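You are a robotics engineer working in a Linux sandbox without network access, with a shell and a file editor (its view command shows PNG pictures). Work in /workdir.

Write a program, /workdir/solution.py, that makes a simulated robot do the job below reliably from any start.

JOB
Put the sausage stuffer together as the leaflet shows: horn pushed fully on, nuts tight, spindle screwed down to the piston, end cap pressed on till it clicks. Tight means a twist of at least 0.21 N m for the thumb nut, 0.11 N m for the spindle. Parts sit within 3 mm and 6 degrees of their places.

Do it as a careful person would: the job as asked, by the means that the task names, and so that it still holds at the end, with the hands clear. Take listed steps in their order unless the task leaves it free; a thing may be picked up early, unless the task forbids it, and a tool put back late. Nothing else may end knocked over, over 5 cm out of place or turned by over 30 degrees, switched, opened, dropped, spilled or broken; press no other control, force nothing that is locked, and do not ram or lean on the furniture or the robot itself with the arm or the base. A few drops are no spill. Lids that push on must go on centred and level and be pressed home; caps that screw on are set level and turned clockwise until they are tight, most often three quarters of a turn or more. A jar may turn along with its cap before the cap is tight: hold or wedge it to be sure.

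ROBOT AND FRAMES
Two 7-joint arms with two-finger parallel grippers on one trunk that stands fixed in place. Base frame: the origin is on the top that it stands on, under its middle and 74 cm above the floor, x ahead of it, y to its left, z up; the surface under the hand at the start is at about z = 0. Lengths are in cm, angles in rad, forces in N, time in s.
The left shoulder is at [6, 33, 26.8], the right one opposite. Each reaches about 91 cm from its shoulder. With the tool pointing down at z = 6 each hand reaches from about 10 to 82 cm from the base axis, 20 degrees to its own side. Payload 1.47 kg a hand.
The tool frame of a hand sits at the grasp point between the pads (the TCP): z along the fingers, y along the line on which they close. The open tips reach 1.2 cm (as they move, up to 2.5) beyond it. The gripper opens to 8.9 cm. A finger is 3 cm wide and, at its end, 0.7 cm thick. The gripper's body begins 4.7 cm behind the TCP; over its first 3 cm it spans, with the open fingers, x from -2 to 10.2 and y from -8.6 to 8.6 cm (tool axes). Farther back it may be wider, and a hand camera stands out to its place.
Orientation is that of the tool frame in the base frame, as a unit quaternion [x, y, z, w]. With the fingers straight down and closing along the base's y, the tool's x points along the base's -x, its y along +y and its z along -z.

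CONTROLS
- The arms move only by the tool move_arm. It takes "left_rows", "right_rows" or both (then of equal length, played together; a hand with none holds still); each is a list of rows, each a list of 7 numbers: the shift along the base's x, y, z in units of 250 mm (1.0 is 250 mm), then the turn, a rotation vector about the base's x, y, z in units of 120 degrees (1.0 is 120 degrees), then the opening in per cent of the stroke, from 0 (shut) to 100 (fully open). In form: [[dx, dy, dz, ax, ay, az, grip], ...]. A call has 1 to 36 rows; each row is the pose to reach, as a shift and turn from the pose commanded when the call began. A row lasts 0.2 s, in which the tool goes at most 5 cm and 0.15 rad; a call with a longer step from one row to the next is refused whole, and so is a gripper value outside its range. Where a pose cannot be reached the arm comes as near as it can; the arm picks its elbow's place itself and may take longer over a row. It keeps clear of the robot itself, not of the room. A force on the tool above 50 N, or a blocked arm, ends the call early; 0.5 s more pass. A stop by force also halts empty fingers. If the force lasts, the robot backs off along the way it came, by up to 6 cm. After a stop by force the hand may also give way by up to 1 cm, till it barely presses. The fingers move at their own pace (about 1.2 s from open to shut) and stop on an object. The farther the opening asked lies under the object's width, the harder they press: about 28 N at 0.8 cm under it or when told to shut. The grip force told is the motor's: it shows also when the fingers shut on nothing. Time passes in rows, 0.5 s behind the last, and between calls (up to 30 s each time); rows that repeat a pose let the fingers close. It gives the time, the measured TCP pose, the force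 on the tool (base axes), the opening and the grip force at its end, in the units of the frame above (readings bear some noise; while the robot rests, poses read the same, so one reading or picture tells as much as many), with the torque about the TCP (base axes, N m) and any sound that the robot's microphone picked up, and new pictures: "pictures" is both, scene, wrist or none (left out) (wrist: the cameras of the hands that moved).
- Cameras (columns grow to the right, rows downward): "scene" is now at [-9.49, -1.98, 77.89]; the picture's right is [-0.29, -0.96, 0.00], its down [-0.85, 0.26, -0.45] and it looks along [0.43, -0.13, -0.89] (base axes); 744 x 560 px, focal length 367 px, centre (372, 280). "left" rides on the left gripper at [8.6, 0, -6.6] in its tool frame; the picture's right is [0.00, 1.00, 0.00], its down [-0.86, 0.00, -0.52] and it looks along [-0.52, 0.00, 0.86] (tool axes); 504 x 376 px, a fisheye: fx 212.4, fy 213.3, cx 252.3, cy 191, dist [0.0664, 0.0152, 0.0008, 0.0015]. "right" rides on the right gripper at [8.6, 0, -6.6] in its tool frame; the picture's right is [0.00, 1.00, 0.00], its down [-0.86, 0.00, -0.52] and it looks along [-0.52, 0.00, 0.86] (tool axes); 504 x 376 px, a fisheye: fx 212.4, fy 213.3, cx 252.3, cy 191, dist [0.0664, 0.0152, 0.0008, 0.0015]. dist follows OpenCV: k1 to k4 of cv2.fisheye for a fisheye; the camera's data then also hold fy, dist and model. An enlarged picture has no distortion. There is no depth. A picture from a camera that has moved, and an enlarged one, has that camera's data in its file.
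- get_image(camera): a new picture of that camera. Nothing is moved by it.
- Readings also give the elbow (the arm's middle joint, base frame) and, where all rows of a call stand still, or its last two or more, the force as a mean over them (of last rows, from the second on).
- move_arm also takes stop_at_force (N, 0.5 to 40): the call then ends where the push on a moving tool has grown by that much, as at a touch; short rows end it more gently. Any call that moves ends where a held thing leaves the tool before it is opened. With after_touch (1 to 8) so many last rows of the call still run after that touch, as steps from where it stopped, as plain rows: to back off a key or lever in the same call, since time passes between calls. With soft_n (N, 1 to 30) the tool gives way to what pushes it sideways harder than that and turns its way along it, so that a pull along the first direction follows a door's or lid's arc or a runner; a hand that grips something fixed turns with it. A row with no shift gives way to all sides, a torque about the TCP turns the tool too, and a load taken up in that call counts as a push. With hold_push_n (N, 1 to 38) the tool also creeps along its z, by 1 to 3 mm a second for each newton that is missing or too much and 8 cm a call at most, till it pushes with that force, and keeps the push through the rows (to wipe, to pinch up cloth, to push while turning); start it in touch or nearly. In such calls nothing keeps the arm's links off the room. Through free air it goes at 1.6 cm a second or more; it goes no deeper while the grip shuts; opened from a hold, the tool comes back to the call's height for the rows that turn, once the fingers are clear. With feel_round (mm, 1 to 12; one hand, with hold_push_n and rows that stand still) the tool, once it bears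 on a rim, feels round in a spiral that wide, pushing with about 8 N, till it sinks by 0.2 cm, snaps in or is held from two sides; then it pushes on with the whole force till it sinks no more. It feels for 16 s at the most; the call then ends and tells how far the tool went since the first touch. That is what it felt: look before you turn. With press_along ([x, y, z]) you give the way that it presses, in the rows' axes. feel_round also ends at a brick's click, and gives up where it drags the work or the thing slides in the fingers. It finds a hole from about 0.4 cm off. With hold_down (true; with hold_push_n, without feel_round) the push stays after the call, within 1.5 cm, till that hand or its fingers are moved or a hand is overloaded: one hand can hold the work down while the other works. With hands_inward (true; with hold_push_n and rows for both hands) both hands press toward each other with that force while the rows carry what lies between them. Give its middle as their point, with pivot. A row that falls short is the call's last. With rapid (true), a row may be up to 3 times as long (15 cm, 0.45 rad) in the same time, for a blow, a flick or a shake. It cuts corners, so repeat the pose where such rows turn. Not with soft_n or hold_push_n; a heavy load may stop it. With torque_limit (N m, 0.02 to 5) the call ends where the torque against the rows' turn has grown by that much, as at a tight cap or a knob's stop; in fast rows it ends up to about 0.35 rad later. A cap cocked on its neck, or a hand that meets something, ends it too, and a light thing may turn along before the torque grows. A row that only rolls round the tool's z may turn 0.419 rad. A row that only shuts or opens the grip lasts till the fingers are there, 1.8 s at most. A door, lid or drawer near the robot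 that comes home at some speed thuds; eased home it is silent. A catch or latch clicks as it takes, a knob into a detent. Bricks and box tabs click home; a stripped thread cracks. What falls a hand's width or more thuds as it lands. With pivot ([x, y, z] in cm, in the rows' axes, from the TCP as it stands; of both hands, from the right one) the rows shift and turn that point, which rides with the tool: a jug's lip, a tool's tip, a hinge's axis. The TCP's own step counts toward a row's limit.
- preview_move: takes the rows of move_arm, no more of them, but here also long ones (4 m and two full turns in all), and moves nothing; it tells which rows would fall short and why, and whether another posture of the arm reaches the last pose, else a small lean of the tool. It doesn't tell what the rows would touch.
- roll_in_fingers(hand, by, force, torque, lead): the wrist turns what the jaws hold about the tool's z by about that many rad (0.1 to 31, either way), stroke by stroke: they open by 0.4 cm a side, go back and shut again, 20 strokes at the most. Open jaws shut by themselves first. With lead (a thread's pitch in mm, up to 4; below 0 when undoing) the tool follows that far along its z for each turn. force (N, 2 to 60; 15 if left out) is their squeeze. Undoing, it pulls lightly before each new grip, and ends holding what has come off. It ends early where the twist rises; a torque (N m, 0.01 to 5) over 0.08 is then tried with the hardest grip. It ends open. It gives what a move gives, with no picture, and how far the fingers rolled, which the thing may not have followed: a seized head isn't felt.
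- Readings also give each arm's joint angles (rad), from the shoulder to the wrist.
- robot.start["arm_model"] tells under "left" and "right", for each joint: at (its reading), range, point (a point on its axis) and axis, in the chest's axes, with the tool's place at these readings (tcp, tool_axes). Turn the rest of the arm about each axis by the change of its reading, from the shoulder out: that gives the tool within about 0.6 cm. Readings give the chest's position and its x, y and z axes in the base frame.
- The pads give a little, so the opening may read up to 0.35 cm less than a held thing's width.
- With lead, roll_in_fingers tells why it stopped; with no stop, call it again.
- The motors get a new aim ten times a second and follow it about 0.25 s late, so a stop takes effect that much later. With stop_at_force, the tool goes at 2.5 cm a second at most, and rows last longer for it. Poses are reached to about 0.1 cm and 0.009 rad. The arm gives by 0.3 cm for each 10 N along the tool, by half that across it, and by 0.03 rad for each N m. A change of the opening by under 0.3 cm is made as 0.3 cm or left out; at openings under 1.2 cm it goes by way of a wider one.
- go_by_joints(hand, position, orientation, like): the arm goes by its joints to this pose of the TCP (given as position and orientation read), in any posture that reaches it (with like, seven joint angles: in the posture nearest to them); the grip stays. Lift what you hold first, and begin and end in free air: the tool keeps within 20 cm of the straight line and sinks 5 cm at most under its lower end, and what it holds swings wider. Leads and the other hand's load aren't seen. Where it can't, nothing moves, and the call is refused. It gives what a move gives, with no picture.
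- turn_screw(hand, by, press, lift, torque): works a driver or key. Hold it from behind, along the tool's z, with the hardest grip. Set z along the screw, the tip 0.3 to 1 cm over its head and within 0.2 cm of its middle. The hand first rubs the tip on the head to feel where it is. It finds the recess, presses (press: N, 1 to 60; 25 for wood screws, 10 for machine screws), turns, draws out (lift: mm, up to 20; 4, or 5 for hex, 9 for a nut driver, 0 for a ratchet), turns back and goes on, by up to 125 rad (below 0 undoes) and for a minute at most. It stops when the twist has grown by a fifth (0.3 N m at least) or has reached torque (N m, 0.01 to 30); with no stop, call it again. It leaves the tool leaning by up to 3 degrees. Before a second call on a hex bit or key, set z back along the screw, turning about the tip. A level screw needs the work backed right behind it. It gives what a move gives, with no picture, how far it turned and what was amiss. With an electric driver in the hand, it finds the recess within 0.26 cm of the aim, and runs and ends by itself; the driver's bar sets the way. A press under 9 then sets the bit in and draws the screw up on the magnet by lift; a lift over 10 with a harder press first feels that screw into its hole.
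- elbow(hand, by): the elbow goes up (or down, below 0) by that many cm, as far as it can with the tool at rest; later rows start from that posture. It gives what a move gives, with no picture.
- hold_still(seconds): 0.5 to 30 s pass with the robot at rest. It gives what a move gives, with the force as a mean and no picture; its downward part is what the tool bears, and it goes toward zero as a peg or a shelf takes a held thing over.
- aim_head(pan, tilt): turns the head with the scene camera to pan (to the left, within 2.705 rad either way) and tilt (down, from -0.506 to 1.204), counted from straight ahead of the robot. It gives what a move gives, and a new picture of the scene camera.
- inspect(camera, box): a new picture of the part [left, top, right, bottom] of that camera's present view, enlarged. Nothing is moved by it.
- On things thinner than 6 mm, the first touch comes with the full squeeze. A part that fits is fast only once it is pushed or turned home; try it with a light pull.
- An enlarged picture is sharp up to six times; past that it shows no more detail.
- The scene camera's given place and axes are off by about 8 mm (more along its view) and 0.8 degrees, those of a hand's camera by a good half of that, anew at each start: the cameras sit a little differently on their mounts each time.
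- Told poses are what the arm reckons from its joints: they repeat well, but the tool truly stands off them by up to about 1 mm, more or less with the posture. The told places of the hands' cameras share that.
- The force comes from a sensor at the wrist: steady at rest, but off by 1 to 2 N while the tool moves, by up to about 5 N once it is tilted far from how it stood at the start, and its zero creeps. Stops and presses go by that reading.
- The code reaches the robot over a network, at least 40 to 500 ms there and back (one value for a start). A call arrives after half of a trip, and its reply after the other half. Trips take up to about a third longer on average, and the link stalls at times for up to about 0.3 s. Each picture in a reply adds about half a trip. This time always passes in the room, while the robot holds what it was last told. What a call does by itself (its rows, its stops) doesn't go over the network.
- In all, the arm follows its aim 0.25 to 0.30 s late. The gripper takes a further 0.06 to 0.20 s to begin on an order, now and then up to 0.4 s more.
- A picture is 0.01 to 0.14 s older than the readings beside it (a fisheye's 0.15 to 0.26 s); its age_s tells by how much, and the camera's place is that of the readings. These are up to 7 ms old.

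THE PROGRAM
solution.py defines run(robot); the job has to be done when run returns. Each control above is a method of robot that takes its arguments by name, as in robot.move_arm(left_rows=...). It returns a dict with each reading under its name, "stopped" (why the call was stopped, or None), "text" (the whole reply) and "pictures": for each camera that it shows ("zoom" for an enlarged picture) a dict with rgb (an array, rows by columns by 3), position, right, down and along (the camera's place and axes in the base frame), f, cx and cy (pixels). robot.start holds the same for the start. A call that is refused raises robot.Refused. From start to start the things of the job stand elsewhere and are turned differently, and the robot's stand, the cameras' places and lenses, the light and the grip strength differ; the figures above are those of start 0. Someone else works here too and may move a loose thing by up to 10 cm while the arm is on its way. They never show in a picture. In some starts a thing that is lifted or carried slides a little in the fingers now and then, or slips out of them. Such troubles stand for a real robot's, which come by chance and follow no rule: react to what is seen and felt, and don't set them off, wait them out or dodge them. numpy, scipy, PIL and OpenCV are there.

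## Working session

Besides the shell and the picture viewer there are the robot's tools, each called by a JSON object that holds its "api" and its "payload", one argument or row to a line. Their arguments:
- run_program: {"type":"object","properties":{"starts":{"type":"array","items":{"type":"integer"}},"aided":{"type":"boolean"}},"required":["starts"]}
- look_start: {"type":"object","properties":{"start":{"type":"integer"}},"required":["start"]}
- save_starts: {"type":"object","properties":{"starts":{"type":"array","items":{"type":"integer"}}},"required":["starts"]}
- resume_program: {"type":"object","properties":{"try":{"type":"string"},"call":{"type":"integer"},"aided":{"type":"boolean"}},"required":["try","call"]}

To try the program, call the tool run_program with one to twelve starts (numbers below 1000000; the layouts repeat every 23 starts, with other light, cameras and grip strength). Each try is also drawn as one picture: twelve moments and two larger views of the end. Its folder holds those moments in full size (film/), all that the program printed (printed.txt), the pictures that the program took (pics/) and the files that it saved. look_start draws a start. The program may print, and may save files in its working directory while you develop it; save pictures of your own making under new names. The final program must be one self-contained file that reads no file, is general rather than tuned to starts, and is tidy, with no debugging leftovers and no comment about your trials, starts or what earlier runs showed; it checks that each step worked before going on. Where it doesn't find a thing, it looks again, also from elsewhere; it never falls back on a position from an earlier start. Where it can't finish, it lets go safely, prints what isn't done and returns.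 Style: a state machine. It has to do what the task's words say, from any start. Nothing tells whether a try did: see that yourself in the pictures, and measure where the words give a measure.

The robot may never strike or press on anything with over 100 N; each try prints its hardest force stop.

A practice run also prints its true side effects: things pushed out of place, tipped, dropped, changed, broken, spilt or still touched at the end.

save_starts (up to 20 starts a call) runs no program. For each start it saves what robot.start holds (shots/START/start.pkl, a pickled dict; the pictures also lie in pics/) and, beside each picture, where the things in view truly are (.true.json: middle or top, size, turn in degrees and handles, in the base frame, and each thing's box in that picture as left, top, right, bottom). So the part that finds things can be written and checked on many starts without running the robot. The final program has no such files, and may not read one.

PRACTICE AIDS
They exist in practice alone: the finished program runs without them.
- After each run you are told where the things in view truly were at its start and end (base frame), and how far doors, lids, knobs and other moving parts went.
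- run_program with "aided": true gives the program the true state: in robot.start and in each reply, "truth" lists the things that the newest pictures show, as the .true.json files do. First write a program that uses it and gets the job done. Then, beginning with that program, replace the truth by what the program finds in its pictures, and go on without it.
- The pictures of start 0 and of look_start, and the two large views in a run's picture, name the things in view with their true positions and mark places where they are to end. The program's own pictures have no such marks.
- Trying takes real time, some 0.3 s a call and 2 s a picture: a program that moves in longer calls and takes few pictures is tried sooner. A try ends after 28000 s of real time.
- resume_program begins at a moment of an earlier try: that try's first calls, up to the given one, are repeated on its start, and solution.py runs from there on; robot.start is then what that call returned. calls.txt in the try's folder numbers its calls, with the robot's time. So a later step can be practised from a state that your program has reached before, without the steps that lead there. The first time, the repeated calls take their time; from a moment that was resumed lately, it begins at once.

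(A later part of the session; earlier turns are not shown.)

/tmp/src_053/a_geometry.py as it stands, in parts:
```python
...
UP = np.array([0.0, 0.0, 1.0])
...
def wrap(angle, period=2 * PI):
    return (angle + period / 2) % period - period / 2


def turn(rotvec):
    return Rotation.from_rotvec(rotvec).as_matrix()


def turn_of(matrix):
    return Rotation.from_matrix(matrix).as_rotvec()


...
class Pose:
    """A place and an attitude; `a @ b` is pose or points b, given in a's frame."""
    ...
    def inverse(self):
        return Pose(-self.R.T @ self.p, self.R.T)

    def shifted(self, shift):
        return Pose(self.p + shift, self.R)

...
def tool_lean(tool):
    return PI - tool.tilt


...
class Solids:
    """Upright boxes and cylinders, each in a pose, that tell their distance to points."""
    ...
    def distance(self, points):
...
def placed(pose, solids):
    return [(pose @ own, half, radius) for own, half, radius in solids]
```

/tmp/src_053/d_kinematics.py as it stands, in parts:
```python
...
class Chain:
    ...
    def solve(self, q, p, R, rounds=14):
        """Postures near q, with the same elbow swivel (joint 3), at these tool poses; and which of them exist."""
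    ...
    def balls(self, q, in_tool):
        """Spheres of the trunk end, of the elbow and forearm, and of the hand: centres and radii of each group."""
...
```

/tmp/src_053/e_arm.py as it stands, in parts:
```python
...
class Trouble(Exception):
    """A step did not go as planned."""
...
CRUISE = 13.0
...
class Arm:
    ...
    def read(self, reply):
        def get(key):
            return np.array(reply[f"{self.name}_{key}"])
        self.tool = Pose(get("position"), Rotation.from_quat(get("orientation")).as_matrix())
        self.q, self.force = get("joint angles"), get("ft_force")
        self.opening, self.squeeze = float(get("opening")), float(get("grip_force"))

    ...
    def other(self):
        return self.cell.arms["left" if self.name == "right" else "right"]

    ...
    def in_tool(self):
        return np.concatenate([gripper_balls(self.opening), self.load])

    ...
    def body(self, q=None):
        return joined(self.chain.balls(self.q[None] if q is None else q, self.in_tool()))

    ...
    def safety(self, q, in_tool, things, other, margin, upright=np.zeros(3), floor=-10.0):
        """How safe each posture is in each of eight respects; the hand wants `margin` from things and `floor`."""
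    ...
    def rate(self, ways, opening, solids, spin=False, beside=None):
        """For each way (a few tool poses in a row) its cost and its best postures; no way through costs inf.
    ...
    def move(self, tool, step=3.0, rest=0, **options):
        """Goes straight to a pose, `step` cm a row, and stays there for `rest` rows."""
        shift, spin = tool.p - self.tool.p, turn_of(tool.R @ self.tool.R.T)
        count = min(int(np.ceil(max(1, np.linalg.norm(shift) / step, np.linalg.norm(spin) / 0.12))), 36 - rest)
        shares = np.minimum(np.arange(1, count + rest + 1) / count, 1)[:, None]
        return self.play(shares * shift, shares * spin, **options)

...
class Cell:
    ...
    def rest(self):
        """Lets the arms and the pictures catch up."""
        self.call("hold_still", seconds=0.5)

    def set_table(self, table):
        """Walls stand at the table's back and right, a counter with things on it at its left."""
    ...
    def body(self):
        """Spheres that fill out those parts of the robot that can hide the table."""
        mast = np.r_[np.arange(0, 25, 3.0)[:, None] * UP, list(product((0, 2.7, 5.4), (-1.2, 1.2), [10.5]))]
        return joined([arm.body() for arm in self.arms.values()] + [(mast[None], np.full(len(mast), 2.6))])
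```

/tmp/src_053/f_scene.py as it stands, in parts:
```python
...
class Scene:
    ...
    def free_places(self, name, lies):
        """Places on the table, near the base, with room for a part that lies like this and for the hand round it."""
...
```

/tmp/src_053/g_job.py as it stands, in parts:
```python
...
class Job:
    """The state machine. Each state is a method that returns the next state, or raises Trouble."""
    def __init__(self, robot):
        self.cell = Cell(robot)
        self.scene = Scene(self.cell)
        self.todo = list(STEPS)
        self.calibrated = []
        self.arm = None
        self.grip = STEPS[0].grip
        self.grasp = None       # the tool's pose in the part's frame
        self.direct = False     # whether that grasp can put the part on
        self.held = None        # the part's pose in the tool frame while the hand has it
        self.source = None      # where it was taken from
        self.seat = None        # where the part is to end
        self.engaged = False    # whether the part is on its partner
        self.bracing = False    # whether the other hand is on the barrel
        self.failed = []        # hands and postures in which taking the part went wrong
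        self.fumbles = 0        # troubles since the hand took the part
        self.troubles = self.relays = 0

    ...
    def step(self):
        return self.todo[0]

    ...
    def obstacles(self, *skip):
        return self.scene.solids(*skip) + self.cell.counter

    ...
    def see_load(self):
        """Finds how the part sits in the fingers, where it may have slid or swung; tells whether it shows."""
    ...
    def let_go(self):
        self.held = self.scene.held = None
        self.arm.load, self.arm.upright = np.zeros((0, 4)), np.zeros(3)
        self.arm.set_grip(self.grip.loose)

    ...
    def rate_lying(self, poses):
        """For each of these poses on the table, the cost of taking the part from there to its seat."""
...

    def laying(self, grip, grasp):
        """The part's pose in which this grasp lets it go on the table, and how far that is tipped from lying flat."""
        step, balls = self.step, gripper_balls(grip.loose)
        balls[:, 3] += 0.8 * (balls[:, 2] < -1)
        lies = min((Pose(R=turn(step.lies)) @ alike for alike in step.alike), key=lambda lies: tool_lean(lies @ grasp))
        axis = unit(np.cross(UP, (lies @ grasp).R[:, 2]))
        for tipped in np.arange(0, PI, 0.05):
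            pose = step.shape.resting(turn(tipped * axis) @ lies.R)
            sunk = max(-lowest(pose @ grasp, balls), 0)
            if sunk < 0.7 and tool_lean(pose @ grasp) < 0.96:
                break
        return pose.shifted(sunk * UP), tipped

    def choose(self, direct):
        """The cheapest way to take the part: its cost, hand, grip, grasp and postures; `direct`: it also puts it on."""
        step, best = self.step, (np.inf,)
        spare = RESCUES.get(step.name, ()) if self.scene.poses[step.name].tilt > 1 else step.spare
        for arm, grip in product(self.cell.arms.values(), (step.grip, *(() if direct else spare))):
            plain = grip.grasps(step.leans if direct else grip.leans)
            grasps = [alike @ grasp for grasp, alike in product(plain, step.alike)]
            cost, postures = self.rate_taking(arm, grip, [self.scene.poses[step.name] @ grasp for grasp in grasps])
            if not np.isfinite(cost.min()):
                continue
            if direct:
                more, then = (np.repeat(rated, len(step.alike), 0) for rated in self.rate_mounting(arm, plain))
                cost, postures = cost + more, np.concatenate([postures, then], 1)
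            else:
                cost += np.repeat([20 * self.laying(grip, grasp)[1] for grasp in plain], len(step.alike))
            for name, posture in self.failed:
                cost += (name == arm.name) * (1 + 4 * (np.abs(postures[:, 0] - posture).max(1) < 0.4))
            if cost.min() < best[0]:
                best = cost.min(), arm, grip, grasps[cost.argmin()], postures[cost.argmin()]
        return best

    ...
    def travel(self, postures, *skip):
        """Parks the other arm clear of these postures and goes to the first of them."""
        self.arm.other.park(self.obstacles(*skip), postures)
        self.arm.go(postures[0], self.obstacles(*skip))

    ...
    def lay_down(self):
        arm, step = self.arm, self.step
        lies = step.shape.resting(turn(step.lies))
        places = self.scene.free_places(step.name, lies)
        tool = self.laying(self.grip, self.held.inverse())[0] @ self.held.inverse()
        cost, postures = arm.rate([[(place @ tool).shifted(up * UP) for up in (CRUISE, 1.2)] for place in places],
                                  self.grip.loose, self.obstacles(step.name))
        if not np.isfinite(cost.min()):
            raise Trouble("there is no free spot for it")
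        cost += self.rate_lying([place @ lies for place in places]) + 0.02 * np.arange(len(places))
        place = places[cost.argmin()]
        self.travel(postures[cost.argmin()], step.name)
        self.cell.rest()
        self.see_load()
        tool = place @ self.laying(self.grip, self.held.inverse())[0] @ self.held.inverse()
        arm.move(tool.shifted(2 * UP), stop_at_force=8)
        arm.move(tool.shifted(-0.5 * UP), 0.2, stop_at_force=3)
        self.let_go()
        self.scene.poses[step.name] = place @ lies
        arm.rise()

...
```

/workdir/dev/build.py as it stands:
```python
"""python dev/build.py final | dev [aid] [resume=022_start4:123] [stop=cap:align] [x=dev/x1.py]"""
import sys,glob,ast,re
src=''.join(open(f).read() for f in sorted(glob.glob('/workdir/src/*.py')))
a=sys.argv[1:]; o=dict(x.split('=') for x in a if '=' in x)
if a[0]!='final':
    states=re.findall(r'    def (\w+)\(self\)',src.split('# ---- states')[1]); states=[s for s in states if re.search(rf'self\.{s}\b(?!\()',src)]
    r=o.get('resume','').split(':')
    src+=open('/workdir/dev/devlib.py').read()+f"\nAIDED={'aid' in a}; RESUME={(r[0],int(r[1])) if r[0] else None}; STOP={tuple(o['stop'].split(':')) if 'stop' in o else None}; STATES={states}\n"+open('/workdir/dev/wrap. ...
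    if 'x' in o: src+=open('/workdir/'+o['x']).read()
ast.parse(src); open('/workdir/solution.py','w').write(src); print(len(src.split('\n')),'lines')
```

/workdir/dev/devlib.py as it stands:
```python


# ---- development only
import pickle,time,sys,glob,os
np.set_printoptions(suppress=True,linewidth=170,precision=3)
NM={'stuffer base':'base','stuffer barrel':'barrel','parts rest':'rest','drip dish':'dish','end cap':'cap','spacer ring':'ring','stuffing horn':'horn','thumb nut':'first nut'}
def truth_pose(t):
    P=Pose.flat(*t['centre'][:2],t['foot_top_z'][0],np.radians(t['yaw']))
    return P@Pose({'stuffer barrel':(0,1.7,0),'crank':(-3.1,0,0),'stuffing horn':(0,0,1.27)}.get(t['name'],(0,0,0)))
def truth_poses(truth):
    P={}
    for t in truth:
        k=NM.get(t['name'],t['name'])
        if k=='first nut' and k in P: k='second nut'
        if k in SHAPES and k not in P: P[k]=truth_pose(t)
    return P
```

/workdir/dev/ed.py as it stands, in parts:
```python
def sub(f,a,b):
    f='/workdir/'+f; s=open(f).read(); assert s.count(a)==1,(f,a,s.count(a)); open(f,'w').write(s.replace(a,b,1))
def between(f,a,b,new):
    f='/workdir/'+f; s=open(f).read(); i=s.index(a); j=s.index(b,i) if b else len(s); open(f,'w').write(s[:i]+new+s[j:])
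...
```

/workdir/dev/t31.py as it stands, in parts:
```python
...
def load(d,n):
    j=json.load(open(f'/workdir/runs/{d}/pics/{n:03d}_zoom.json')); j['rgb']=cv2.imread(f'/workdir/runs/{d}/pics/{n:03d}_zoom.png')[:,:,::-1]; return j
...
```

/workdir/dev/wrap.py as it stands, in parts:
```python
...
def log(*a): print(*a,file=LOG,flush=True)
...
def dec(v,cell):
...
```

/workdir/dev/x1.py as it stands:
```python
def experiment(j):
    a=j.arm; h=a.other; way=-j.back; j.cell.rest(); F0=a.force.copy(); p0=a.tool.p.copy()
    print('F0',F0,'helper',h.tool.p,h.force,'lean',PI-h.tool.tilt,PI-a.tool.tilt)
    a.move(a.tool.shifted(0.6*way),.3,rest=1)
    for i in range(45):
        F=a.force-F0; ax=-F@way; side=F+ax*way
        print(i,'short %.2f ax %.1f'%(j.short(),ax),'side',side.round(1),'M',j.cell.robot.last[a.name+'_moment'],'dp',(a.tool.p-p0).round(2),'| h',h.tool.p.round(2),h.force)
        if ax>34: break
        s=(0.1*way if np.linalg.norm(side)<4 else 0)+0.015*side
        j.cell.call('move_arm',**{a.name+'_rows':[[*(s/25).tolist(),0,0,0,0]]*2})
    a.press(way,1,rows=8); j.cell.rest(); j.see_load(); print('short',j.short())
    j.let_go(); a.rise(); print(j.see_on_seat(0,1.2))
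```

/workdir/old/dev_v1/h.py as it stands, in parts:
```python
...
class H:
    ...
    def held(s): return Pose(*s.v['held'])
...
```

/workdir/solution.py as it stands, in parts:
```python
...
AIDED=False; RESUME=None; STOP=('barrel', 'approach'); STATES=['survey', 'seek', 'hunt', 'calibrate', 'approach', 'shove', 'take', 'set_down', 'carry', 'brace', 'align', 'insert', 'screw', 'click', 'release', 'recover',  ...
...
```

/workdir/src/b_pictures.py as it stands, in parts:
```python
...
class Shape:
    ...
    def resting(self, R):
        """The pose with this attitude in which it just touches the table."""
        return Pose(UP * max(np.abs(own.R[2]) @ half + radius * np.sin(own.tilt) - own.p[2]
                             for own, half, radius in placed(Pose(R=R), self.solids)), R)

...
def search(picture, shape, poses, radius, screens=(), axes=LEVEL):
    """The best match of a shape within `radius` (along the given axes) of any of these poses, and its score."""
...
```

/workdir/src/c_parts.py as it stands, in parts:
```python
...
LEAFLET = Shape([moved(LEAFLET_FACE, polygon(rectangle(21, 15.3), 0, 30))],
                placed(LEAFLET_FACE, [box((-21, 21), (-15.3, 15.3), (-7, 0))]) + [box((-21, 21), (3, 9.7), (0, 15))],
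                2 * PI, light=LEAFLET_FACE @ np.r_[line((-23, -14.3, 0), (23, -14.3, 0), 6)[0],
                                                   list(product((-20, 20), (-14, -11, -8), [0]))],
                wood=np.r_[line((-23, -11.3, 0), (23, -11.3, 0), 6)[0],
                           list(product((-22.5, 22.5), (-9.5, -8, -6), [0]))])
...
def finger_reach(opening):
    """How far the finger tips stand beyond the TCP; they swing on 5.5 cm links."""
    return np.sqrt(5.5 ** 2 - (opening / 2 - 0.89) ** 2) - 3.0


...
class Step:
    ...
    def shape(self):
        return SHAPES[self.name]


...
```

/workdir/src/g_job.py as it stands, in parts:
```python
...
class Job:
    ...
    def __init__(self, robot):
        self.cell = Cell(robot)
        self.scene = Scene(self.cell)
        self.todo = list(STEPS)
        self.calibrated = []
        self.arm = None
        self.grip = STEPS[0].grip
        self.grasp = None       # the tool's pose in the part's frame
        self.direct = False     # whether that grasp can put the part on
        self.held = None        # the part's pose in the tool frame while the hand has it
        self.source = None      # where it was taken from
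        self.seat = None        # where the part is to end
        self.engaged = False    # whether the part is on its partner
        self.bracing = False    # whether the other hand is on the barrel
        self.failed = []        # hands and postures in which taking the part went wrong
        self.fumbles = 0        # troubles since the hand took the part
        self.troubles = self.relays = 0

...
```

```bash
cd /workdir; python dev/build.py final >/dev/null; cat dev/ld.py | head -30; grep -n "def tool_lean" -A4 src/*.py; grep -n "def tool_down" -A6 src/*.py; grep -n "def unit" -A3 src/a_geometry.py; sed -n '215,232p;250,268p' runs/054_start204/calls.txt | cut -c1-160; ls runs/054_start204/*.pkl | xargs -n1 basename | tr '\n' ' '; sed -n 240,277p src/c_parts.py
```

```text
import pickle,sys,time,glob
for f in sorted(glob.glob('/workdir/src/*.py'))+['/workdir/dev/devlib.py']: exec(compile(open(f).read(),f,'exec'))
def dec(v):
    if isinstance(v,tuple) and v and isinstance(v[0],str) and v[0]=='@Pose': return Pose(v[1],v[2])
    if isinstance(v,dict): return {k:dec(x) for k,x in v.items()}
    if isinstance(v,list): return [dec(x) for x in v]
    return v
def load(f):
    s=dec(pickle.load(open(f,'rb'))); R=s['camera'][1]
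    s['pic']=Picture(dict(rgb=s['rgb'],position=s['camera'][0],right=R[:,0],down=R[:,1],along=R[:,2],f=s['f'],cx=s['centre'][0]+.5,cy=s['centre'][1]+.5))
    for k in('pose','tool'):
        if k in s: s[k]=Pose(*s[k])
    return s
def dots(p,sh,pose,scr=(),sc=1,col=(0,255,0),im=None):
    if im is None: im=cv2.resize(p.rgb[:,:,::-1].astype(np.uint8),None,fx=sc,fy=sc,interpolation=cv2.INTER_CUBIC).copy()
    for u in p.project(pose@visible_outline(p,sh,pose,scr)[0]): cv2.circle(im,tuple(int(v) for v in np.round(((u+.5)*sc-.5)*16)),14,col,-1,cv2.LINE_AA,4)
    return im
def sheet(ims,cols,name='s'):
    H=max(i.shape[0] for i in ims); W=max(i.shape[1] for i in ims); O=np.zeros((-(-len(ims)//cols)*H,cols*W,3),np.uint8)
    for k,i in enumerate(ims): O[k//cols*H:k//cols*H+i.shape[0],k%cols*W:k%cols*W+i.shape[1]]=i
    cv2.imwrite(f'/workdir/pics/{name}.png',O)
src/a_geometry.py:91:def tool_lean(tool):
src/a_geometry.py-92-    return PI - tool.tilt
src/a_geometry.py-93-
src/a_geometry.py-94-
src/a_geometry.py-95-def tool_yaw(tool):
src/a_geometry.py:86:def tool_down(p, yaw, lean=0.0):
src/a_geometry.py-87-    """Fingers down, camera looking toward `yaw`; `lean` swings the fingers that way."""
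src/a_geometry.py-88-    return Pose(p, turn(yaw * UP) @ turn(vec(0, -lean, 0)) @ np.diag([-1.0, 1.0, -1.0]))
src/a_geometry.py-89-
src/a_geometry.py-90-
src/a_geometry.py-91-def tool_lean(tool):
src/a_geometry.py-92-    return PI - tool.tilt
27:def unit(v):
28-    return v / np.maximum(np.linalg.norm(v, axis=-1, keepdims=True), 1e-12)
29-
30-
215 299.0 s move_arm
216 300.7 s move_arm
217 302.9 s move_arm
218 307.8 s move_arm
219 308.9 s go_by_joints
220 311.7 s move_arm
221 314.1 s move_arm
222 315.3 s go_by_joints
223 317.3 s move_arm
224 318.3 s go_by_joints
225 319.4 s hold_still
226 319.5 s inspect
227 323.1 s move_arm
228 324.2 s move_arm
229 325.4 s move_arm
230 326.6 s move_arm
231 328.2 s move_arm
232 329.7 s go_by_joints
250 358.0 s inspect
251 360.7 s move_arm
252 362.6 s move_arm
253 364.8 s move_arm
254 368.3 s move_arm
255 371.1 s move_arm
256 372.2 s go_by_joints
257 375.1 s move_arm
258 376.1 s go_by_joints
259 377.7 s move_arm
260 378.7 s hold_still
261 378.8 s inspect
262 380.7 s move_arm
263 381.7 s move_arm
264 382.9 s move_arm
265 383.7 s move_arm
266 385.4 s move_arm
267 387.8 s go_by_joints
268 389.4 s go_by_joints
ck0002.pkl ck0010.pkl ck0029.pkl ck0049.pkl ck0059.pkl ck0065.pkl ck0071.pkl ck0073.pkl ck0083.pkl ck0088.pkl ck0101.pkl ck0106.pkl ck0108.pkl ck0112.pkl ck0119.pkl ck0124.pkl ck0136.pkl ck0144.pkl ck0146.pkl ck0150.pkl ck0157.pkl ck0162.pkl ck0164.pkl ck0172.pkl ck0175.pkl ck0178.pkl h0065.pkl h0112.pkl h0150.pkl m0010.pkl m0059.pkl p0016.pkl p0020.pkl p0024.pkl p0028.pkl p0036.pkl p0040.pkl p0044.pkl p0048.pkl p0071.pkl p0083.pkl p0085.pkl p0097.pkl p0105.pkl p0106.pkl p0119.pkl p0121.pkl p0132.pkl p0143.pkl p0144.pkl p0157.pkl p0159.pkl p0167.pkl p0168.pkl p0175.pkl p0178.pkl start.pkl NUT_STEP = dict(partners=("base", "crossbar"), entry=1.6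, standoff=5.6, grip=Grip((0, 0, 0.3), 3.0),
                pitch=0.125, travel=0.8, torque=0.33)
STEPS = [
    Step("dish", ("base",), (0, DISH_Y, 1.0), entry=0.9, standoff=12, grip=Grip((0, 0, 1.1), 5.2, shut=4.6),
         play=0.3, wobble=0.12, push=5),
    Step("barrel", ("base",), (0, AXIS_Y, 1.0), entry=5.2, standoff=12, grip=Grip((0, 0, 8.0), 6.0, ALL_ROUND[:13]),
         spare=(Grip((0, 0, 8.0), 6.0, ALL_ROUND[13:]),),
         alike=spins(1), play=0.25, push=8),
    Step("horn", ("barrel",), (0, -8.2, SPOUT_Z), entry=2.3, standoff=5.4,
         grip=Grip((0, 1.7, -0.9), 2.6, (PI / 2,), corner=0, slack=0.8),
         spare=(Grip((0, 0, -0.5), 8.2, (0, PI), corner=0),)
         + tuple(Grip((0, 0.55, -0.9), 2.56, (side * PI / 2,), corner=0, leans=side * vec(0, -0.2, -0.35, -0.5),
                      penalty=8) for side in (-1, 1))
         + tuple(Grip((0, y, -0.5), width, (-PI / 2, PI / 2), corner=0, leans=LEANS[:5], penalty=16)
                 for y, width in ((3.4, 2.6), (-1.2, 1.55), (-3.2, 1.55))),
         alike=[Pose(R=turn(vec(0, roll, 0))) for roll in (0, -0.35, 0.35, -0.6, 0.6)], leans=LEANS[:5],
         back=(0, -1, 0), play=0.25, push=36, braced=True, lies=(HORN_DROOP, 0, 0)),
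    Step("piston", ("barrel",), (0, 0, 6.8), entry=3.2, standoff=8.5, grip=Grip((0, 0, 2.9), 1.8, slack=0.8)),
    Step("crossbar", ("base",), (0, AXIS_Y, SHOULDER), entry=2.8, standoff=6.8, grip=Grip((0, 0, 0.2), 3.2, (0,)),
         spare=tuple(Grip((x, 0, 0.2), 3.2, (0,), penalty=0.7 * abs(x)) for x in (-3, 3, -5.5, 5.5)),
         alike=spins(2), aside=6.0, push=12),
    Step("first nut", seat=(POST_X, AXIS_Y, 14.2), **NUT_STEP),
    Step("second nut", seat=(-POST_X, AXIS_Y, 14.2), **NUT_STEP),
    Step("spindle", ("crossbar",), (0, 0, -0.8), entry=2.0, standoff=5.0,
         grip=Grip((0, 0, 6.7), 2.8, (0, PI / 6), corner=0), alike=spins(6), leans=LEANS,
         pitch=0.175, travel=1.0, torque=0.22, lies=(0, 1.465, 0), relay=40),
    Step("ring", ("spindle",), (0, 0, 8.8), entry=2.8, standoff=6.8, grip=Grip((0, 0, 0.2), 2.6)),
    Step("crank", ("spindle", "ring"), (0, 0, 9.6), entry=2.0, standoff=6.0, grip=Grip((0, 0, 0.2), 2.32, (0, PI)),
         spare=(Grip(KNOB @ (1.8 * UP), 2.25, ALL_ROUND[::2], penalty=4.5),),
         alike=spins(1), aside=3.5, hangs=Pose((0, 0, 0.19), turn(vec(0, 0.15, 0)))),
    Step("cap", ("spindle", "crank"), (0, 0, 10.6), entry=1.0, standoff=5.0, grip=Grip((0, 0, 0.3), 2.2), click=38),
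]

# Closed fingers on the rear half of the barrel's rim, in the barrel's frame.
BRACES = [tool_down(2.6 * heading(side) + 10.1 * UP, side + skew + PI * (lean > 0), lean)
          @ Pose((0, 0, -finger_reach(0)))
          for side in np.radians(range(15, 166, 25))
          for skew, lean in product((0, -0.6, 0.6), (0.25, 0.5, 0.75, -0.3, -0.6))]
```

```bash
cd /workdir; cat > dev/t32.py <<'E'
import sys,glob,pickle
for f in sorted(glob.glob('/workdir/src/*.py'))+['/workdir/dev/devlib.py']: exec(compile(open(f).read(),f,'exec'))
import os; os.chdir('/tmp'); AIDED=False;RESUME=None;STOP=None;STATES=[]
exec(open('/workdir/dev/wrap.py').read())
d='/workdir/runs/054_start204'
class R:
    start=pickle.load(open(d+'/start.pkl','rb'))
    class Refused(Exception): pass
def restore(n):
    j=Job(R); c=j.cell; ck=pickle.load(open(f'{d}/ck{n:04d}.pkl','rb'))
    j.__dict__.update(dec(ck['job'],c)); j.scene.__dict__.update(dec(ck['scene'],c)); c.head=ck['head']; c.set_table(dec(ck['table'],c))
    for h,a in c.arms.items(): a.__dict__.update(dec(ck['arms'][h],c))
    return j
if __name__=='__main__':
  for n,m,after in ((88,97,101),(124,132,136)):
    j=restore(n); arm,step=j.arm,j.step
    print('--',n,arm.name,'lean at taking',tool_lean(arm.tool).__round__(2))
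    lies=step.shape.resting(turn(step.lies)); places=j.scene.free_places(step.name,lies)
    pose,tipped=j.laying(j.grip,j.held.inverse()); tool=pose@j.held.inverse()
    cost,postures=arm.rate([[(place@tool).shifted(up*UP) for up in (CRUISE,1.2)] for place in places],j.grip.loose,j.obstacles(step.name))
    cost+=j.rate_lying([place@lies for place in places])+0.02*np.arange(len(places)); k=cost.argmin(); place=places[k]
    print('tipped',tipped,'dish tilt',pose.tilt,'planned',(place@tool).p,'lean',tool_lean(tool),'cost',cost[k],'q',postures[k])
    k=pickle.load(open(f'{d}/p{m:04d}.pkl','rb')); T=Pose(*k['tool']); print('tool at look',T.p,'turn from plan',turn_of(T.R@(place@tool).R.T))
    pads=Pose((0,0,finger_reach(j.grip.width)-0.4)); held=T.inverse()@Pose(*k['pose'])@pads.inverse()@j.held
    p2,t2=j.laying(j.grip,held.inverse()); t2=place@p2@held.inverse(); print('after the look',t2.p,'turn',turn_of(t2.R@T.R.T))
    j2=restore(after); print('q after',j2.arm.q,j2.arm.tool.p,'other',j2.arm.other.q,j2.arm.other.tool.p)
    print('safety after',j2.arm.safety(j2.arm.q[None],j2.arm.in_tool(),Solids(j2.obstacles('dish')),j2.arm.other.body(),.8))
E
OMP_NUM_THREADS=1 python dev/t32.py
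```

```text
-- 88 left lean at taking 0.01
tipped 2.2 dish tilt 2.2 planned [37.07  20.542  3.757] lean 0.9399834870243509 cost 8.371724706490868 q [[-0.085  0.08   0.     2.288  0.673  1.509 -2.656]
 [-0.056  0.367  0.     2.306  0.731  1.264 -2.842]]
tool at look [37.07 20.6  16.73] turn from plan [0.004 0.002 0.003]
after the look [36.696 19.707  4.331] turn [ 1.637 -0.673  0.748]
q after [-0.033 -0.386  0.539  2.613 -0.009  0.888 -1.264] [36.86 19.95 15.24] other [ 1.031 -0.396  0.01   0.997  0.003  2.004 -2.075] [ 18.7  -10.75  71.23]
safety after [[ 9.47  10.035 18.415  6.548  3.345 28.647  6.701  1.5  ]]
-- 124 right lean at taking 0.96
tipped 1.4500000000000002 dish tilt 1.45 planned [37.433 19.789  3.586] lean 0.7412096996041311 cost 6.432807522343053 q [[0.784 0.687 0.    1.36  0.727 1.384 1.065]
 [0.798 0.862 0.    1.397 0.772 1.221 0.924]]
tool at look [37.41 19.79 16.54] turn from plan [ 0.003 -0.003 -0.004]
after the look [36.364 20.84   3.536] turn [-0.004 -0.011  2.615]
q after [0.777 1.244 0.171 0.391 0.421 1.983 0.958] [37.01 19.58 15.78] other [ 0.354 -0.897  0.     1.998 -0.003  2.    -0.737] [21.02 27.51 47.23]
safety after [[18.367 27.344 12.973  5.72   8.257 28.687  5.417  1.5  ]]
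```

```bash
cd /workdir; cat > /tmp/e5.py <<'E'
exec(open('/workdir/dev/ed.py').read())
sub(G,'''postures in which taking the part went wrong''','''postures in which taking or laying down the part went wrong''')
sub(G,'''            for name, posture in self.failed:
                cost += (name == arm.name) * (1 + 4 * (np.abs(postures[:, 0] - posture).max(1) < 0.4))
''','''            cost += self.rate_failures(arm, postures)
''')
sub(G,'''    def laying(self, grip, grasp):
''','''    def rate_failures(self, arm, postures):
        """What the hand's failures with this part add to the cost of each way."""
        return sum(1 + 4 * (np.abs(postures[:, 0] - posture).max(1) < 0.4)
                   for name, posture in self.failed if name == arm.name)

    def laying(self, grip, grasp):
''')
between(G,'''        tool = self.laying(self.grip, self.held.inverse())[0] @ self.held.inverse()
''','''        self.let_go()
        self.scene.poses[step.name] = place @ lies''','''        laid = self.laying(self.grip, self.held.inverse())[0]
        tool = laid @ self.held.inverse()
        cost, postures = arm.rate([[(place @ tool).shifted(up * UP) for up in (CRUISE, 1.2)] for place in places],
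                                  self.grip.loose, self.obstacles(step.name))
        if not np.isfinite(cost.min()):
            raise Trouble("there is no free spot for it")
        cost += self.rate_lying([place @ lies for place in places]) + 0.02 * np.arange(len(places))
        best = np.argmin(cost + self.rate_failures(arm, postures))
        self.failed.append((arm.name, postures[best, 0]))
        self.travel(postures[best], step.name)
        self.cell.rest()
        self.see_load()
        tool = places[best] @ laid @ self.held.inverse()
        arm.move(tool.shifted(2 * UP), stop_at_force=8)
        arm.move(tool.shifted(-0.5 * UP), 0.2, stop_at_force=3)
        if arm.tool.p[2] > tool.p[2] + 2.2:
            raise Trouble("the hand doesn't get it down to the table")
        self.failed.pop()
''')
sub(G,'self.scene.poses[step.name] = place @ lies','self.scene.poses[step.name] = places[best] @ lies')
E
python /tmp/e5.py; sed -n '/    def lay_down/,/    def carry/p' src/g_job.py; awk 'length>120' src/*.py
python - <<'E'
# height left at the end of the slow descent of each logged lay-down: how early does the 3 N touch end it?
import glob,re,numpy as np
out=[]
for f in sorted(glob.glob('/workdir/runs/0[34][0-9]_*/log.txt')):
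    L=open(f).read().split('\n')
    for i,l in enumerate(L):
        if l.startswith('#') and ' set_down ' in l:
            seg=[]
            for m in L[i+1:i+12]:
                if m.startswith('#'): break
                seg.append(m)
            a=[m for m in seg if 'stop_at_force=8.0' in m]; b=[m for m in seg if 'stop_at_force=3.0' in m]
            if a and b:
                g=lambda m: np.array(re.search(r'\[([^\]]*)\] F',m).group(1).split(),float)
                out.append((round(g(a[-1])[2]-g(b[-1])[2],2),round(g(b[-1])[2],1),f.split('/')[3],l.split()[3],'thud' if any('thud' in m for m in seg) else ''))
out.sort(); print(len(out)); print(out[:14]); print(np.percentile([o[0] for o in out],[5,25,50,75,95])); print([o for o in out if o[4]])
E
```

```text
    def lay_down(self):
        arm, step = self.arm, self.step
        lies = step.shape.resting(turn(step.lies))
        places = self.scene.free_places(step.name, lies)
        laid = self.laying(self.grip, self.held.inverse())[0]
        tool = laid @ self.held.inverse()
        cost, postures = arm.rate([[(place @ tool).shifted(up * UP) for up in (CRUISE, 1.2)] for place in places],
                                  self.grip.loose, self.obstacles(step.name))
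        if not np.isfinite(cost.min()):
            raise Trouble("there is no free spot for it")
        cost += self.rate_lying([place @ lies for place in places]) + 0.02 * np.arange(len(places))
        best = np.argmin(cost + self.rate_failures(arm, postures))
        self.failed.append((arm.name, postures[best, 0]))
        self.travel(postures[best], step.name)
        self.cell.rest()
        self.see_load()
        tool = places[best] @ laid @ self.held.inverse()
        arm.move(tool.shifted(2 * UP), stop_at_force=8)
        arm.move(tool.shifted(-0.5 * UP), 0.2, stop_at_force=3)
        if arm.tool.p[2] > tool.p[2] + 2.2:
            raise Trouble("the hand doesn't get it down to the table")
        self.failed.pop()
        self.let_go()
        self.scene.poses[step.name] = places[best] @ lies
        arm.rise()

    def carry(self):
70
[(np.float64(1.75), np.float64(2.7), '039_start1003', 'first', ''), (np.float64(1.75), np.float64(2.8), '037_start102', 'second', ''), (np.float64(1.79), np.float64(2.8), '037_start102', 'cap', ''), (np.float64(1.83), np.float64(2.7), '037_start102', 'second', ''), (np.float64(1.87), np.float64(2.9), '039_start1000', 'first', ''), (np.float64(1.88), np.float64(8.5), '042_start153', 'barrel', ''), (np.float64(1.91), np.float64(8.0), '037_start102', 'barrel', ''), (np.float64(1.91), np.float64(10.5), '039_start1000', 'barrel', ''), (np.float64(1.92), np.float64(3.2), '040_start158', 'second', ''), (np.float64(1.93), np.float64(2.6), '040_start157', 'horn', ''), (np.float64(1.93), np.float64(3.8), '039_start1004', 'dish', ''), (np.float64(1.93), np.float64(4.2), '039_start1000', 'crank', ''), (np.float64(1.93), np.float64(5.8), '035_start138', 'piston', ''), (np.float64(1.94), np.float64(5.9), '035_start140', 'piston', '')]
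[1.848  1.96   2.01   2.05   2.2795]
[]
```

```bash
cd /workdir; sed -n 210,214p runs/054_start204/calls.txt; python dev/build.py dev resume=054_start204:83 stop=barrel:approach; (OMP_NUM_THREADS=1 nohup python dev/mock.py $(seq 0 22) > /tmp/m_all.txt 2>&1 &)
```

```text
210 289.4 s go_by_joints
211 290.5 s hold_still
212 290.6 s inspect
213 296.1 s move_arm
214 296.2 s inspect
2432 lines
```

{"api": "resume_program", "payload": {
  "try": "054_start204",
  "call": 212
}}

```text
start 204: the program ran to its end; ended at 451 s after 93 calls; force stops 0; side effects: none; picture: runs/055_start204/film.png
truly, at the start (base frame, cm): stuffer base middle [28.6, 3.0, 7.9], turned -93.0 degrees; drip dish middle [12.1, -44.9, 1.1], turned -9.0 degrees; stuffer barrel middle [31.8, -31.3, 5.0], turned 94.0 degrees; stuffing horn middle [20.7, 23.2, 2.7], turned -74.0 degrees; piston middle [19.7, -11.0, 2.1], turned -87.0 degrees; crossbar middle [41.0, -16.9, 0.6], turned -71.0 degrees; spacer ring middle [44.4, -3.8, 0.4], turned -10.0 degrees; crank middle [42.4, 8.0, 2.2], turned 88.0 degrees; thumb nut middle [33.3, -10.5, 0.7], turned 60.0 degrees; thumb nut middle [7.6, -21.7, 0.7], turned -134.0 degrees; spindle middle [22.4, 16.9, 6.6], turned -74.0 degrees; end cap middle [41.5, 36.0, 0.9], turned 26.0 degrees; leaflet middle [60.6, 2.1, 13.3], turned -90.0 degrees; parts rest middle [21.4, 20.3, 1.6], turned -74.0 degrees
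truly, at the end (base frame, cm): stuffer base middle [28.6, 3.0, 7.9], turned -93.0 degrees; drip dish middle [22.3, 3.4, 2.1], turned 133.0 degrees; stuffer barrel middle [31.8, -31.3, 5.0], turned 94.0 degrees; stuffing horn middle [20.7, 23.2, 2.7], turned -74.0 degrees; piston middle [19.7, -11.0, 2.1], turned -87.0 degrees; crossbar middle [41.0, -16.9, 0.6], turned -71.0 degrees; spacer ring middle [44.4, -3.8, 0.4], turned -10.0 degrees; crank middle [42.4, 8.0, 2.2], turned 88.0 degrees; thumb nut middle [33.3, -10.5, 0.7], turned 60.0 degrees; thumb nut middle [7.6, -21.7, 0.7], turned -134.0 degrees; spindle middle [22.4, 16.9, 6.6], turned -74.0 degrees; end cap middle [41.5, 36.0, 0.9], turned 26.0 degrees; parts rest middle [21.4, 20.3, 1.6], turned -74.0 degrees; leaflet middle [61.1, 2.3, 13.3], turned -91.0 degrees
dish: it isn't where it was
calls 176 t 450.8 real 162
```

```bash
cd /workdir; python dev/build.py final; cut -c1-200 runs/055_start204/log.txt | grep -v -E "seek|recover" | head -60; grep -c "is put together" /tmp/m_all.txt; grep -v -E "is put together|hunt|^==| legs " /tmp/m_all.txt | head
```

```text
2318 lines
#83 t=0 real=0 dish take left
   #84 move_arm left stop_at_force=8.0 ->  [ 23.66 -34.5    6.33] F [-0.1, -0.6, -0.4] M [0.09, -0.02, -0.01] open 6.39 0.0
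   #85 see_near sup 0.96 d [ 0.01  0.02 -0.01] [0.1 0.  1.7] at [ 23.63 -34.52   1.  ] 1.7
   #86 move_arm left stop_at_force=8.0 ->  [ 23.55 -34.59   2.76] F [0.0, -0.6, -0.5] M [0.09, 0.0, 0.0] open 6.39 0.1
#88 t=302 real=11 dish carry left
#88 t=302 real=11 dish set_down left
   #97 see_load sup 0.67 d [-0.05  0.08  0.02] [ 0.1 -0.3 -0. ] at [35.83 19.76 16.33] -120.4
   #98 move_arm left stop_at_force=8.0 ->  [37.43 20.31  6.35] F [0.0, -0.5, -0.6] M [0.02, 0.04, -0.03] open 4.76 27.5
   #99 move_arm left stop_at_force=3.0 ->  [37.34 20.35  3.94] F [-0.1, -0.4, -0.6] M [0.02, 0.03, -0.02] open 4.76 27.0
#101 t=330 real=44 dish approach left
   #106 see_near sup 0.08 d [-1.99 -0.38  0.  ] [0.5 1.7 0. ] at [34.81 19.77  1.16] 0.0
   #107 see_near sup 0.22 d [-2.08 -1.01  1.03] [-17.5   1.1  -0.2] at [34.72 19.15  2.19] -0.2
   TROUBLE it isn't where it was
#109 t=340 real=53 dish hunt left
   #113 hunt found {'dish': (33.7, 19.5, 2.2, 0, 180)} lost []
#113 t=344 real=59 dish approach left
   #120 see_near sup 0.88 d [ 0.   -0.07  0.01] [ 0.2  0.1 10.3] at [33.71 19.45  1.05] 10.3
#120 t=356 real=69 dish take right
   #121 move_arm right stop_at_force=8.0 ->  [37.48 18.84  4.86] F [0.8, -0.4, -0.7] M [0.04, 0.17, -0.03] open 6.36 0.1
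   #122 see_near sup 0.90 d [ 0.01  0.02 -0.02] [-0.  -0.  -2.6] at [33.73 19.47  1.04] -2.6
   #123 move_arm right stop_at_force=8.0 ->  [34.62 19.34  2.82] F [0.3, -0.4, -0.9] M [0.05, 0.14, -0.03] open 6.36 0.0
#125 t=369 real=80 dish carry right
#125 t=369 real=80 dish set_down right
   #136 see_load sup 0.53 d [-0.16 -0.03  0.06] [-3.3  2.7 -0.2] at [37.24 19.67 15.35] -37.2
   #137 see_load sup 0.81 d [-0.05 -0.04 -0.1 ] [-1.4  9.4 -0.2] at [37.11 19.8  15.39] -41.9
   #138 move_arm right stop_at_force=8.0 ->  [36.2  20.82  5.32] F [-0.5, 0.9, -0.9] M [-0.13, -0.08, -0.03] open 5.0 27.3
   #139 move_arm right stop_at_force=3.0 ->  row 11 (right hand): force [36.29 20.84  3.59] F [-0.6, 1.3, -0.7] M [-0.15, -0.09, -0.05] open 5.0 26.7
#141 t=401 real=114 dish approach right
   #149 see_near sup 0.93 d [ 0.01 -0.02 -0.01] [0.2 0.3 0. ] at [36.81 20.13  1.15] 0.0
#149 t=412 real=122 dish take left
   #150 move_arm left stop_at_force=8.0 ->  [36.85 20.11  6.8 ] F [-0.2, -0.7, -0.4] M [0.09, -0.03, -0.01] open 6.56 0.1
   #151 see_near sup 0.97 d [ 0.    0.01 -0.04] [-0.1 -0.2  0. ] at [36.81 20.14  1.11] 0.0
   #152 move_arm left stop_at_force=8.0 ->  [36.78 20.1   3.28] F [0.3, -0.4, -0.3] M [0.05, 0.05, -0.01] open 6.56 0.1
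#154 t=423 real=130 dish carry left
#157 t=429 real=136 dish align left
   #160 see_load sup 0.81 d [ 0.03 -0.02  0.03] [ 0. -0.  0.] at [22.24  3.28 14.54] 76.0
   #161 see_seat sup 0.41 d [-0.08 -0.    0.01] [ 0.   0.  -0.4] at [22.16  3.36  1.91] -3.6
   #162 move_arm left stop_at_force=8.0 ->  [22.12  3.31  6.3 ] F [0.6, -1.0, -0.4] M [0.14, 0.09, -0.01] open 5.08 15.7
   #163 move_arm left stop_at_force=8.0 ->  [22.19  3.47  5.67] F [0.1, -0.9, -0.5] M [0.12, 0.03, 0.0] open 5.03 16.4
   #164 move_arm left stop_at_force=8.0 ->  [22.17  3.36  5.66] F [0.2, -0.9, -0.6] M [0.13, 0.04, -0.01] open 5.03 15.8
#164 t=438 real=146 dish insert left
   #165 move_arm left stop_at_force=5.0 soft_n=1.5 ->  row 6 (left hand): force [22.22  3.37  4.72] F [0.4, -0.6, -0.7] M [0.15, 0.01, -0.01] open 5.03 16.0
   #172 see_load sup 0.42 d [-0.08 -0.03 -0.  ] [3.6 1.2 0. ] at [22.4   3.49  2.64] -157.9
   #173 see_load sup 0.88 d [ 0.04 -0.01 -0.21] [ 3.8  5.1 -0.2] at [22.33  3.4   2.85] 128.3
#173 t=446 real=157 dish release left
   #176 look sup 0.96 d [ 0.07  0.06 -0.08] [0.  0.  2.4] at [22.24  3.42  0.92] -1.2
#176 t=451 real=162 barrel approach left
9
```

```bash
cd /workdir; sed -n 1,75p src/d_kinematics.py; grep -n "def balls" -A22 src/d_kinematics.py; cat > /tmp/t33.py <<'E'
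exec(open('/workdir/dev/t32.py').read().split("if __name__")[0].replace("d='/workdir/runs/054_start204'","d='/workdir/runs/055_start204'"))
for f in sorted(glob.glob(d+'/ck*.pkl')):
    n=int(f[-8:-4]); j=restore(n); L=Solids(placed(j.scene.poses['leaflet'],LEAFLET.solids))
    out=[]
    for a in j.cell.arms.values():
        out.append([round(float((L.distance(b[0])-b[1]).min()),1) for b in a.chain.balls(a.q[None],a.in_tool())])
    print(n,out,j.arm.name,j.arm.tool.p.round(1),round(tool_lean(j.arm.tool),2))
print(j.scene.poses['leaflet'].p)
j=restore(120); a=j.arm; T=j.scene.poses['dish']@j.grasp; q,_=a.chain.solve(a.q[None],T.p[None],T.R[None],rounds=12)
print('at grasp',[round(float((L.distance(b[0])-b[1]).min()),1) for b in a.chain.balls(q,a.in_tool())])
E
OMP_NUM_THREADS=1 python /tmp/t33.py
```

```text
# ---------------------------------------------------------------- kinematics

def gripper_balls(opening):
    """Spheres (x, y, z, radius) in the tool frame that fill out the gripper."""
    tip, half = finger_reach(opening), opening / 2
    balls = []
    for side in (-1, 1):
        for x in (-1.15, 0, 1.15):
            balls.append((x, side * (half + 0.35), tip - 0.38, 0.38))
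        for x in (-0.9, 0.9):
            balls += [(x, side * (half + 0.65), tip - up, 0.68) for up in (1.5, 2.5, 3.5)]
        balls += [(0, side * (half + 1.4), tip - 4.4, 1.3), (0, side * (half + 2.8), tip - 5.5, 1.0),
                  (0, side * (half + 4.0), tip - 6.5, 1.0), (0, side * (half + 3.4), tip - 7.8, 1.0),
                  (0, side * 3.2, -6.8, 2.2), (0, side * 2.3, -9.5, 3.1), (-4.3, side * 0.9, -9.0, 1.4)]
        balls += [(8.6, side * 1.0, z, 1.7) for z in (-6.4, -8.2)]
    balls += [(0, 0, -6.8, 2.2), (-4.0, 0, -11.0, 2.0), (5.5, 0, -10.8, 1.4), (0, 0, -13.0, 4.4)]
    return np.array(balls, float)


def lowest(tool, balls):
    return np.min((tool @ balls[:, :3])[:, 2] - balls[:, 3])


def gripper_screens(opening):
    """The fingers and the palm in the tool frame, as they hide things from the hand's camera."""
    tip, half = finger_reach(opening), opening / 2
    return [box((-2.2, 2.2), (-4.2, 4.2), (-12, -4.4))] + [
        box((-1.6, 1.6), sorted((side * half, side * (half + thick))), (tip - 9, tip - back))
        for side in (-1, 1) for thick, back in ((0.9, -0.1), (1.5, 0.8), (4.5, 3.8))]


class Chain:
    """One arm's joints and a coarse model of its links. Postures come in rows of seven angles."""

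    def __init__(self, model, chest, side):
        self.side = side
        self.zero = np.array(model["at"])
        self.low, self.high = np.array(model["range"]).T
        self.points = np.array(model["point"]) + chest
        self.axes = unit(np.array(model["axis"]))
        self.tcp = np.array(model["tcp"]) + chest
        self.tool = turn(turn_of(np.array(model["tool_axes"]).T))
        self.foot = self.points[0] * vec(1, 1, 0)

    def forward(self, q):
        """Joint points, joint axes, TCP and tool axes."""
        R = np.tile(np.eye(3), (len(q), 1, 1))
        t = np.zeros((len(q), 3))
        points, axes = [], []
        for i, (point, axis) in enumerate(zip(self.points, self.axes)):
            points.append(R @ point + t)
            axes.append(R @ axis)
            R = R @ turn((q[:, i] - self.zero[i])[:, None] * axis)
            t = points[-1] - R @ point
        return np.stack(points, 1), np.stack(axes, 1), R @ self.tcp + t, R @ self.tool

    def pose(self, q):
        _, _, p, R = self.forward(q[None])
        return Pose(p[0], R[0])

    def solve(self, q, p, R, rounds=14):
        """Postures near q, with the same elbow swivel (joint 3), at these tool poses; and which of them exist."""
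        q = np.array(q, float)
        free = [0, 1, 3, 4, 5, 6]
        for _ in range(rounds):
            points, axes, at, has = self.forward(q)
            error = np.concatenate([(p - at) / 30, turn_of(R @ has.transpose(0, 2, 1))], 1)
            J = np.concatenate([np.cross(axes, at[:, None] - points) / 30, axes], 2)[:, free]
            step = np.linalg.solve(J @ J.transpose(0, 2, 1) + 1e-4 * np.eye(6), J @ error[..., None])[..., 0]
            q[:, free] += step / np.maximum(1, np.abs(step).max(1, keepdims=True) / 0.5)
        return q, np.abs(error).max(1) < 2e-3

    def postures(self, p, R, swivel):
90:    def balls(self, q, in_tool):
91-        """Spheres of the trunk end, of the elbow and forearm, and of the hand: centres and radii of each group."""
92-        points, axes, p, R = self.forward(q)
93-        shoulder, upper, elbow, wrist, flange = (points[:, i] for i in (1, 2, 3, 4, 6))
94-        up, back = unit(upper - shoulder), -R[:, :, 2]
95-        fore = axes[:, 4] * np.sign(np.sum(axes[:, 4] * (wrist - elbow), 1))[:, None]
96-        hinge, bend, twist = (self.side * axes[:, i] for i in (1, 3, 5))
97-        corner = wrist - 34.2 * fore
98-        near = [(shoulder - drop * UP, 5.0) for drop in (25, 20.5, 16, 11, 6)]
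99-        near += [(shoulder + out * hinge + rise * up, 4.9)
100-                 for out, rise in ((-1.5, 0), (4, 0), (9, 0), (9, 5.5), (9, 11), (4, 11.5), (-1, 12))]
101-        middle = [(shoulder + 18 * up, 4.8), (upper - 4 * up, 4.8), (wrist - 6 * fore - 5 * twist, 3.6)]
102-        middle += [(joint + out * bend, 4.4) for joint in (elbow, corner) for out in (1.5, -3.5, -8.3)]
103-        middle += [(wrist - behind * fore, 4.3) for behind in (28, 22, 17, 12)]
104-        hand = [(wrist - 5 * twist, 4.0), (wrist, 4.2), (flange + 10 * back, 4.4), (flange + 4 * back, 4.2)]
105-        groups = [(np.stack([c for c, _ in group], 1), np.array([r for _, r in group]))
106-                  for group in (near, middle, hand)]
107-        carried = p[:, None] + in_tool[:, :3] @ R.transpose(0, 2, 1)
108-        groups[2] = np.concatenate([groups[2][0], carried], 1), np.r_[groups[2][1], in_tool[:, 3]]
109-        return groups
110-
111-
112-def gap_between(a, b):
83 [[40.9, 39.6, 32.3], [42.1, 62.0, 61.7]] left [ 23.5 -34.5  15.9] 0.0
88 [[40.9, 39.4, 30.5], [42.1, 62.0, 61.8]] left [ 23.6 -34.6  15.7] 0.01
101 [[40.9, 22.2, 7.1], [42.1, 62.0, 61.7]] left [37.4 20.3 16.9] 0.93
107 [[40.9, 39.5, 15.9], [42.1, 62.0, 61.8]] left [36.8 20.1 16.3] 0.0
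109 [[40.9, 42.1, 18.4], [42.1, 62.0, 61.7]] left [36.8 20.1 21.4] 0.0
113 [[40.9, 47.0, 22.1], [42.1, 62.0, 61.7]] left [34.8 23.6 26. ] 0.0
120 [[40.9, 66.0, 44.9], [42.1, 17.1, 8.2]] right [34.5 19.2 15.8] 0.95
125 [[40.9, 66.0, 44.9], [42.1, 15.0, 7.4]] right [34.6 19.3 15.8] 0.95
141 [[40.9, 56.2, 60.8], [42.1, 40.7, 17.5]] right [36.3 20.9 17.6] 0.91
149 [[40.9, 39.5, 15.5], [42.1, 57.9, 59.4]] left [36.8 20.2 16.3] 0.0
154 [[40.9, 39.5, 15.2], [42.1, 57.9, 59.4]] left [36.8 20.1 16.3] 0.0
157 [[40.9, 45.0, 28.7], [42.1, 57.9, 59.4]] left [22.3  3.3 16.4] 0.0
164 [[40.9, 39.7, 24.3], [42.1, 57.9, 59.4]] left [22.2  3.4  5.7] 0.0
173 [[40.9, 38.9, 23.6], [42.1, 57.9, 59.4]] left [22.3  3.4  4.5] 0.0
176 [[40.9, 44.4, 27.9], [42.1, 57.9, 59.5]] left [22.3  3.4 15. ] 0.0
[60.489  2.166  0.   ]
at grasp [42.1, 9.4, 0.9]
```

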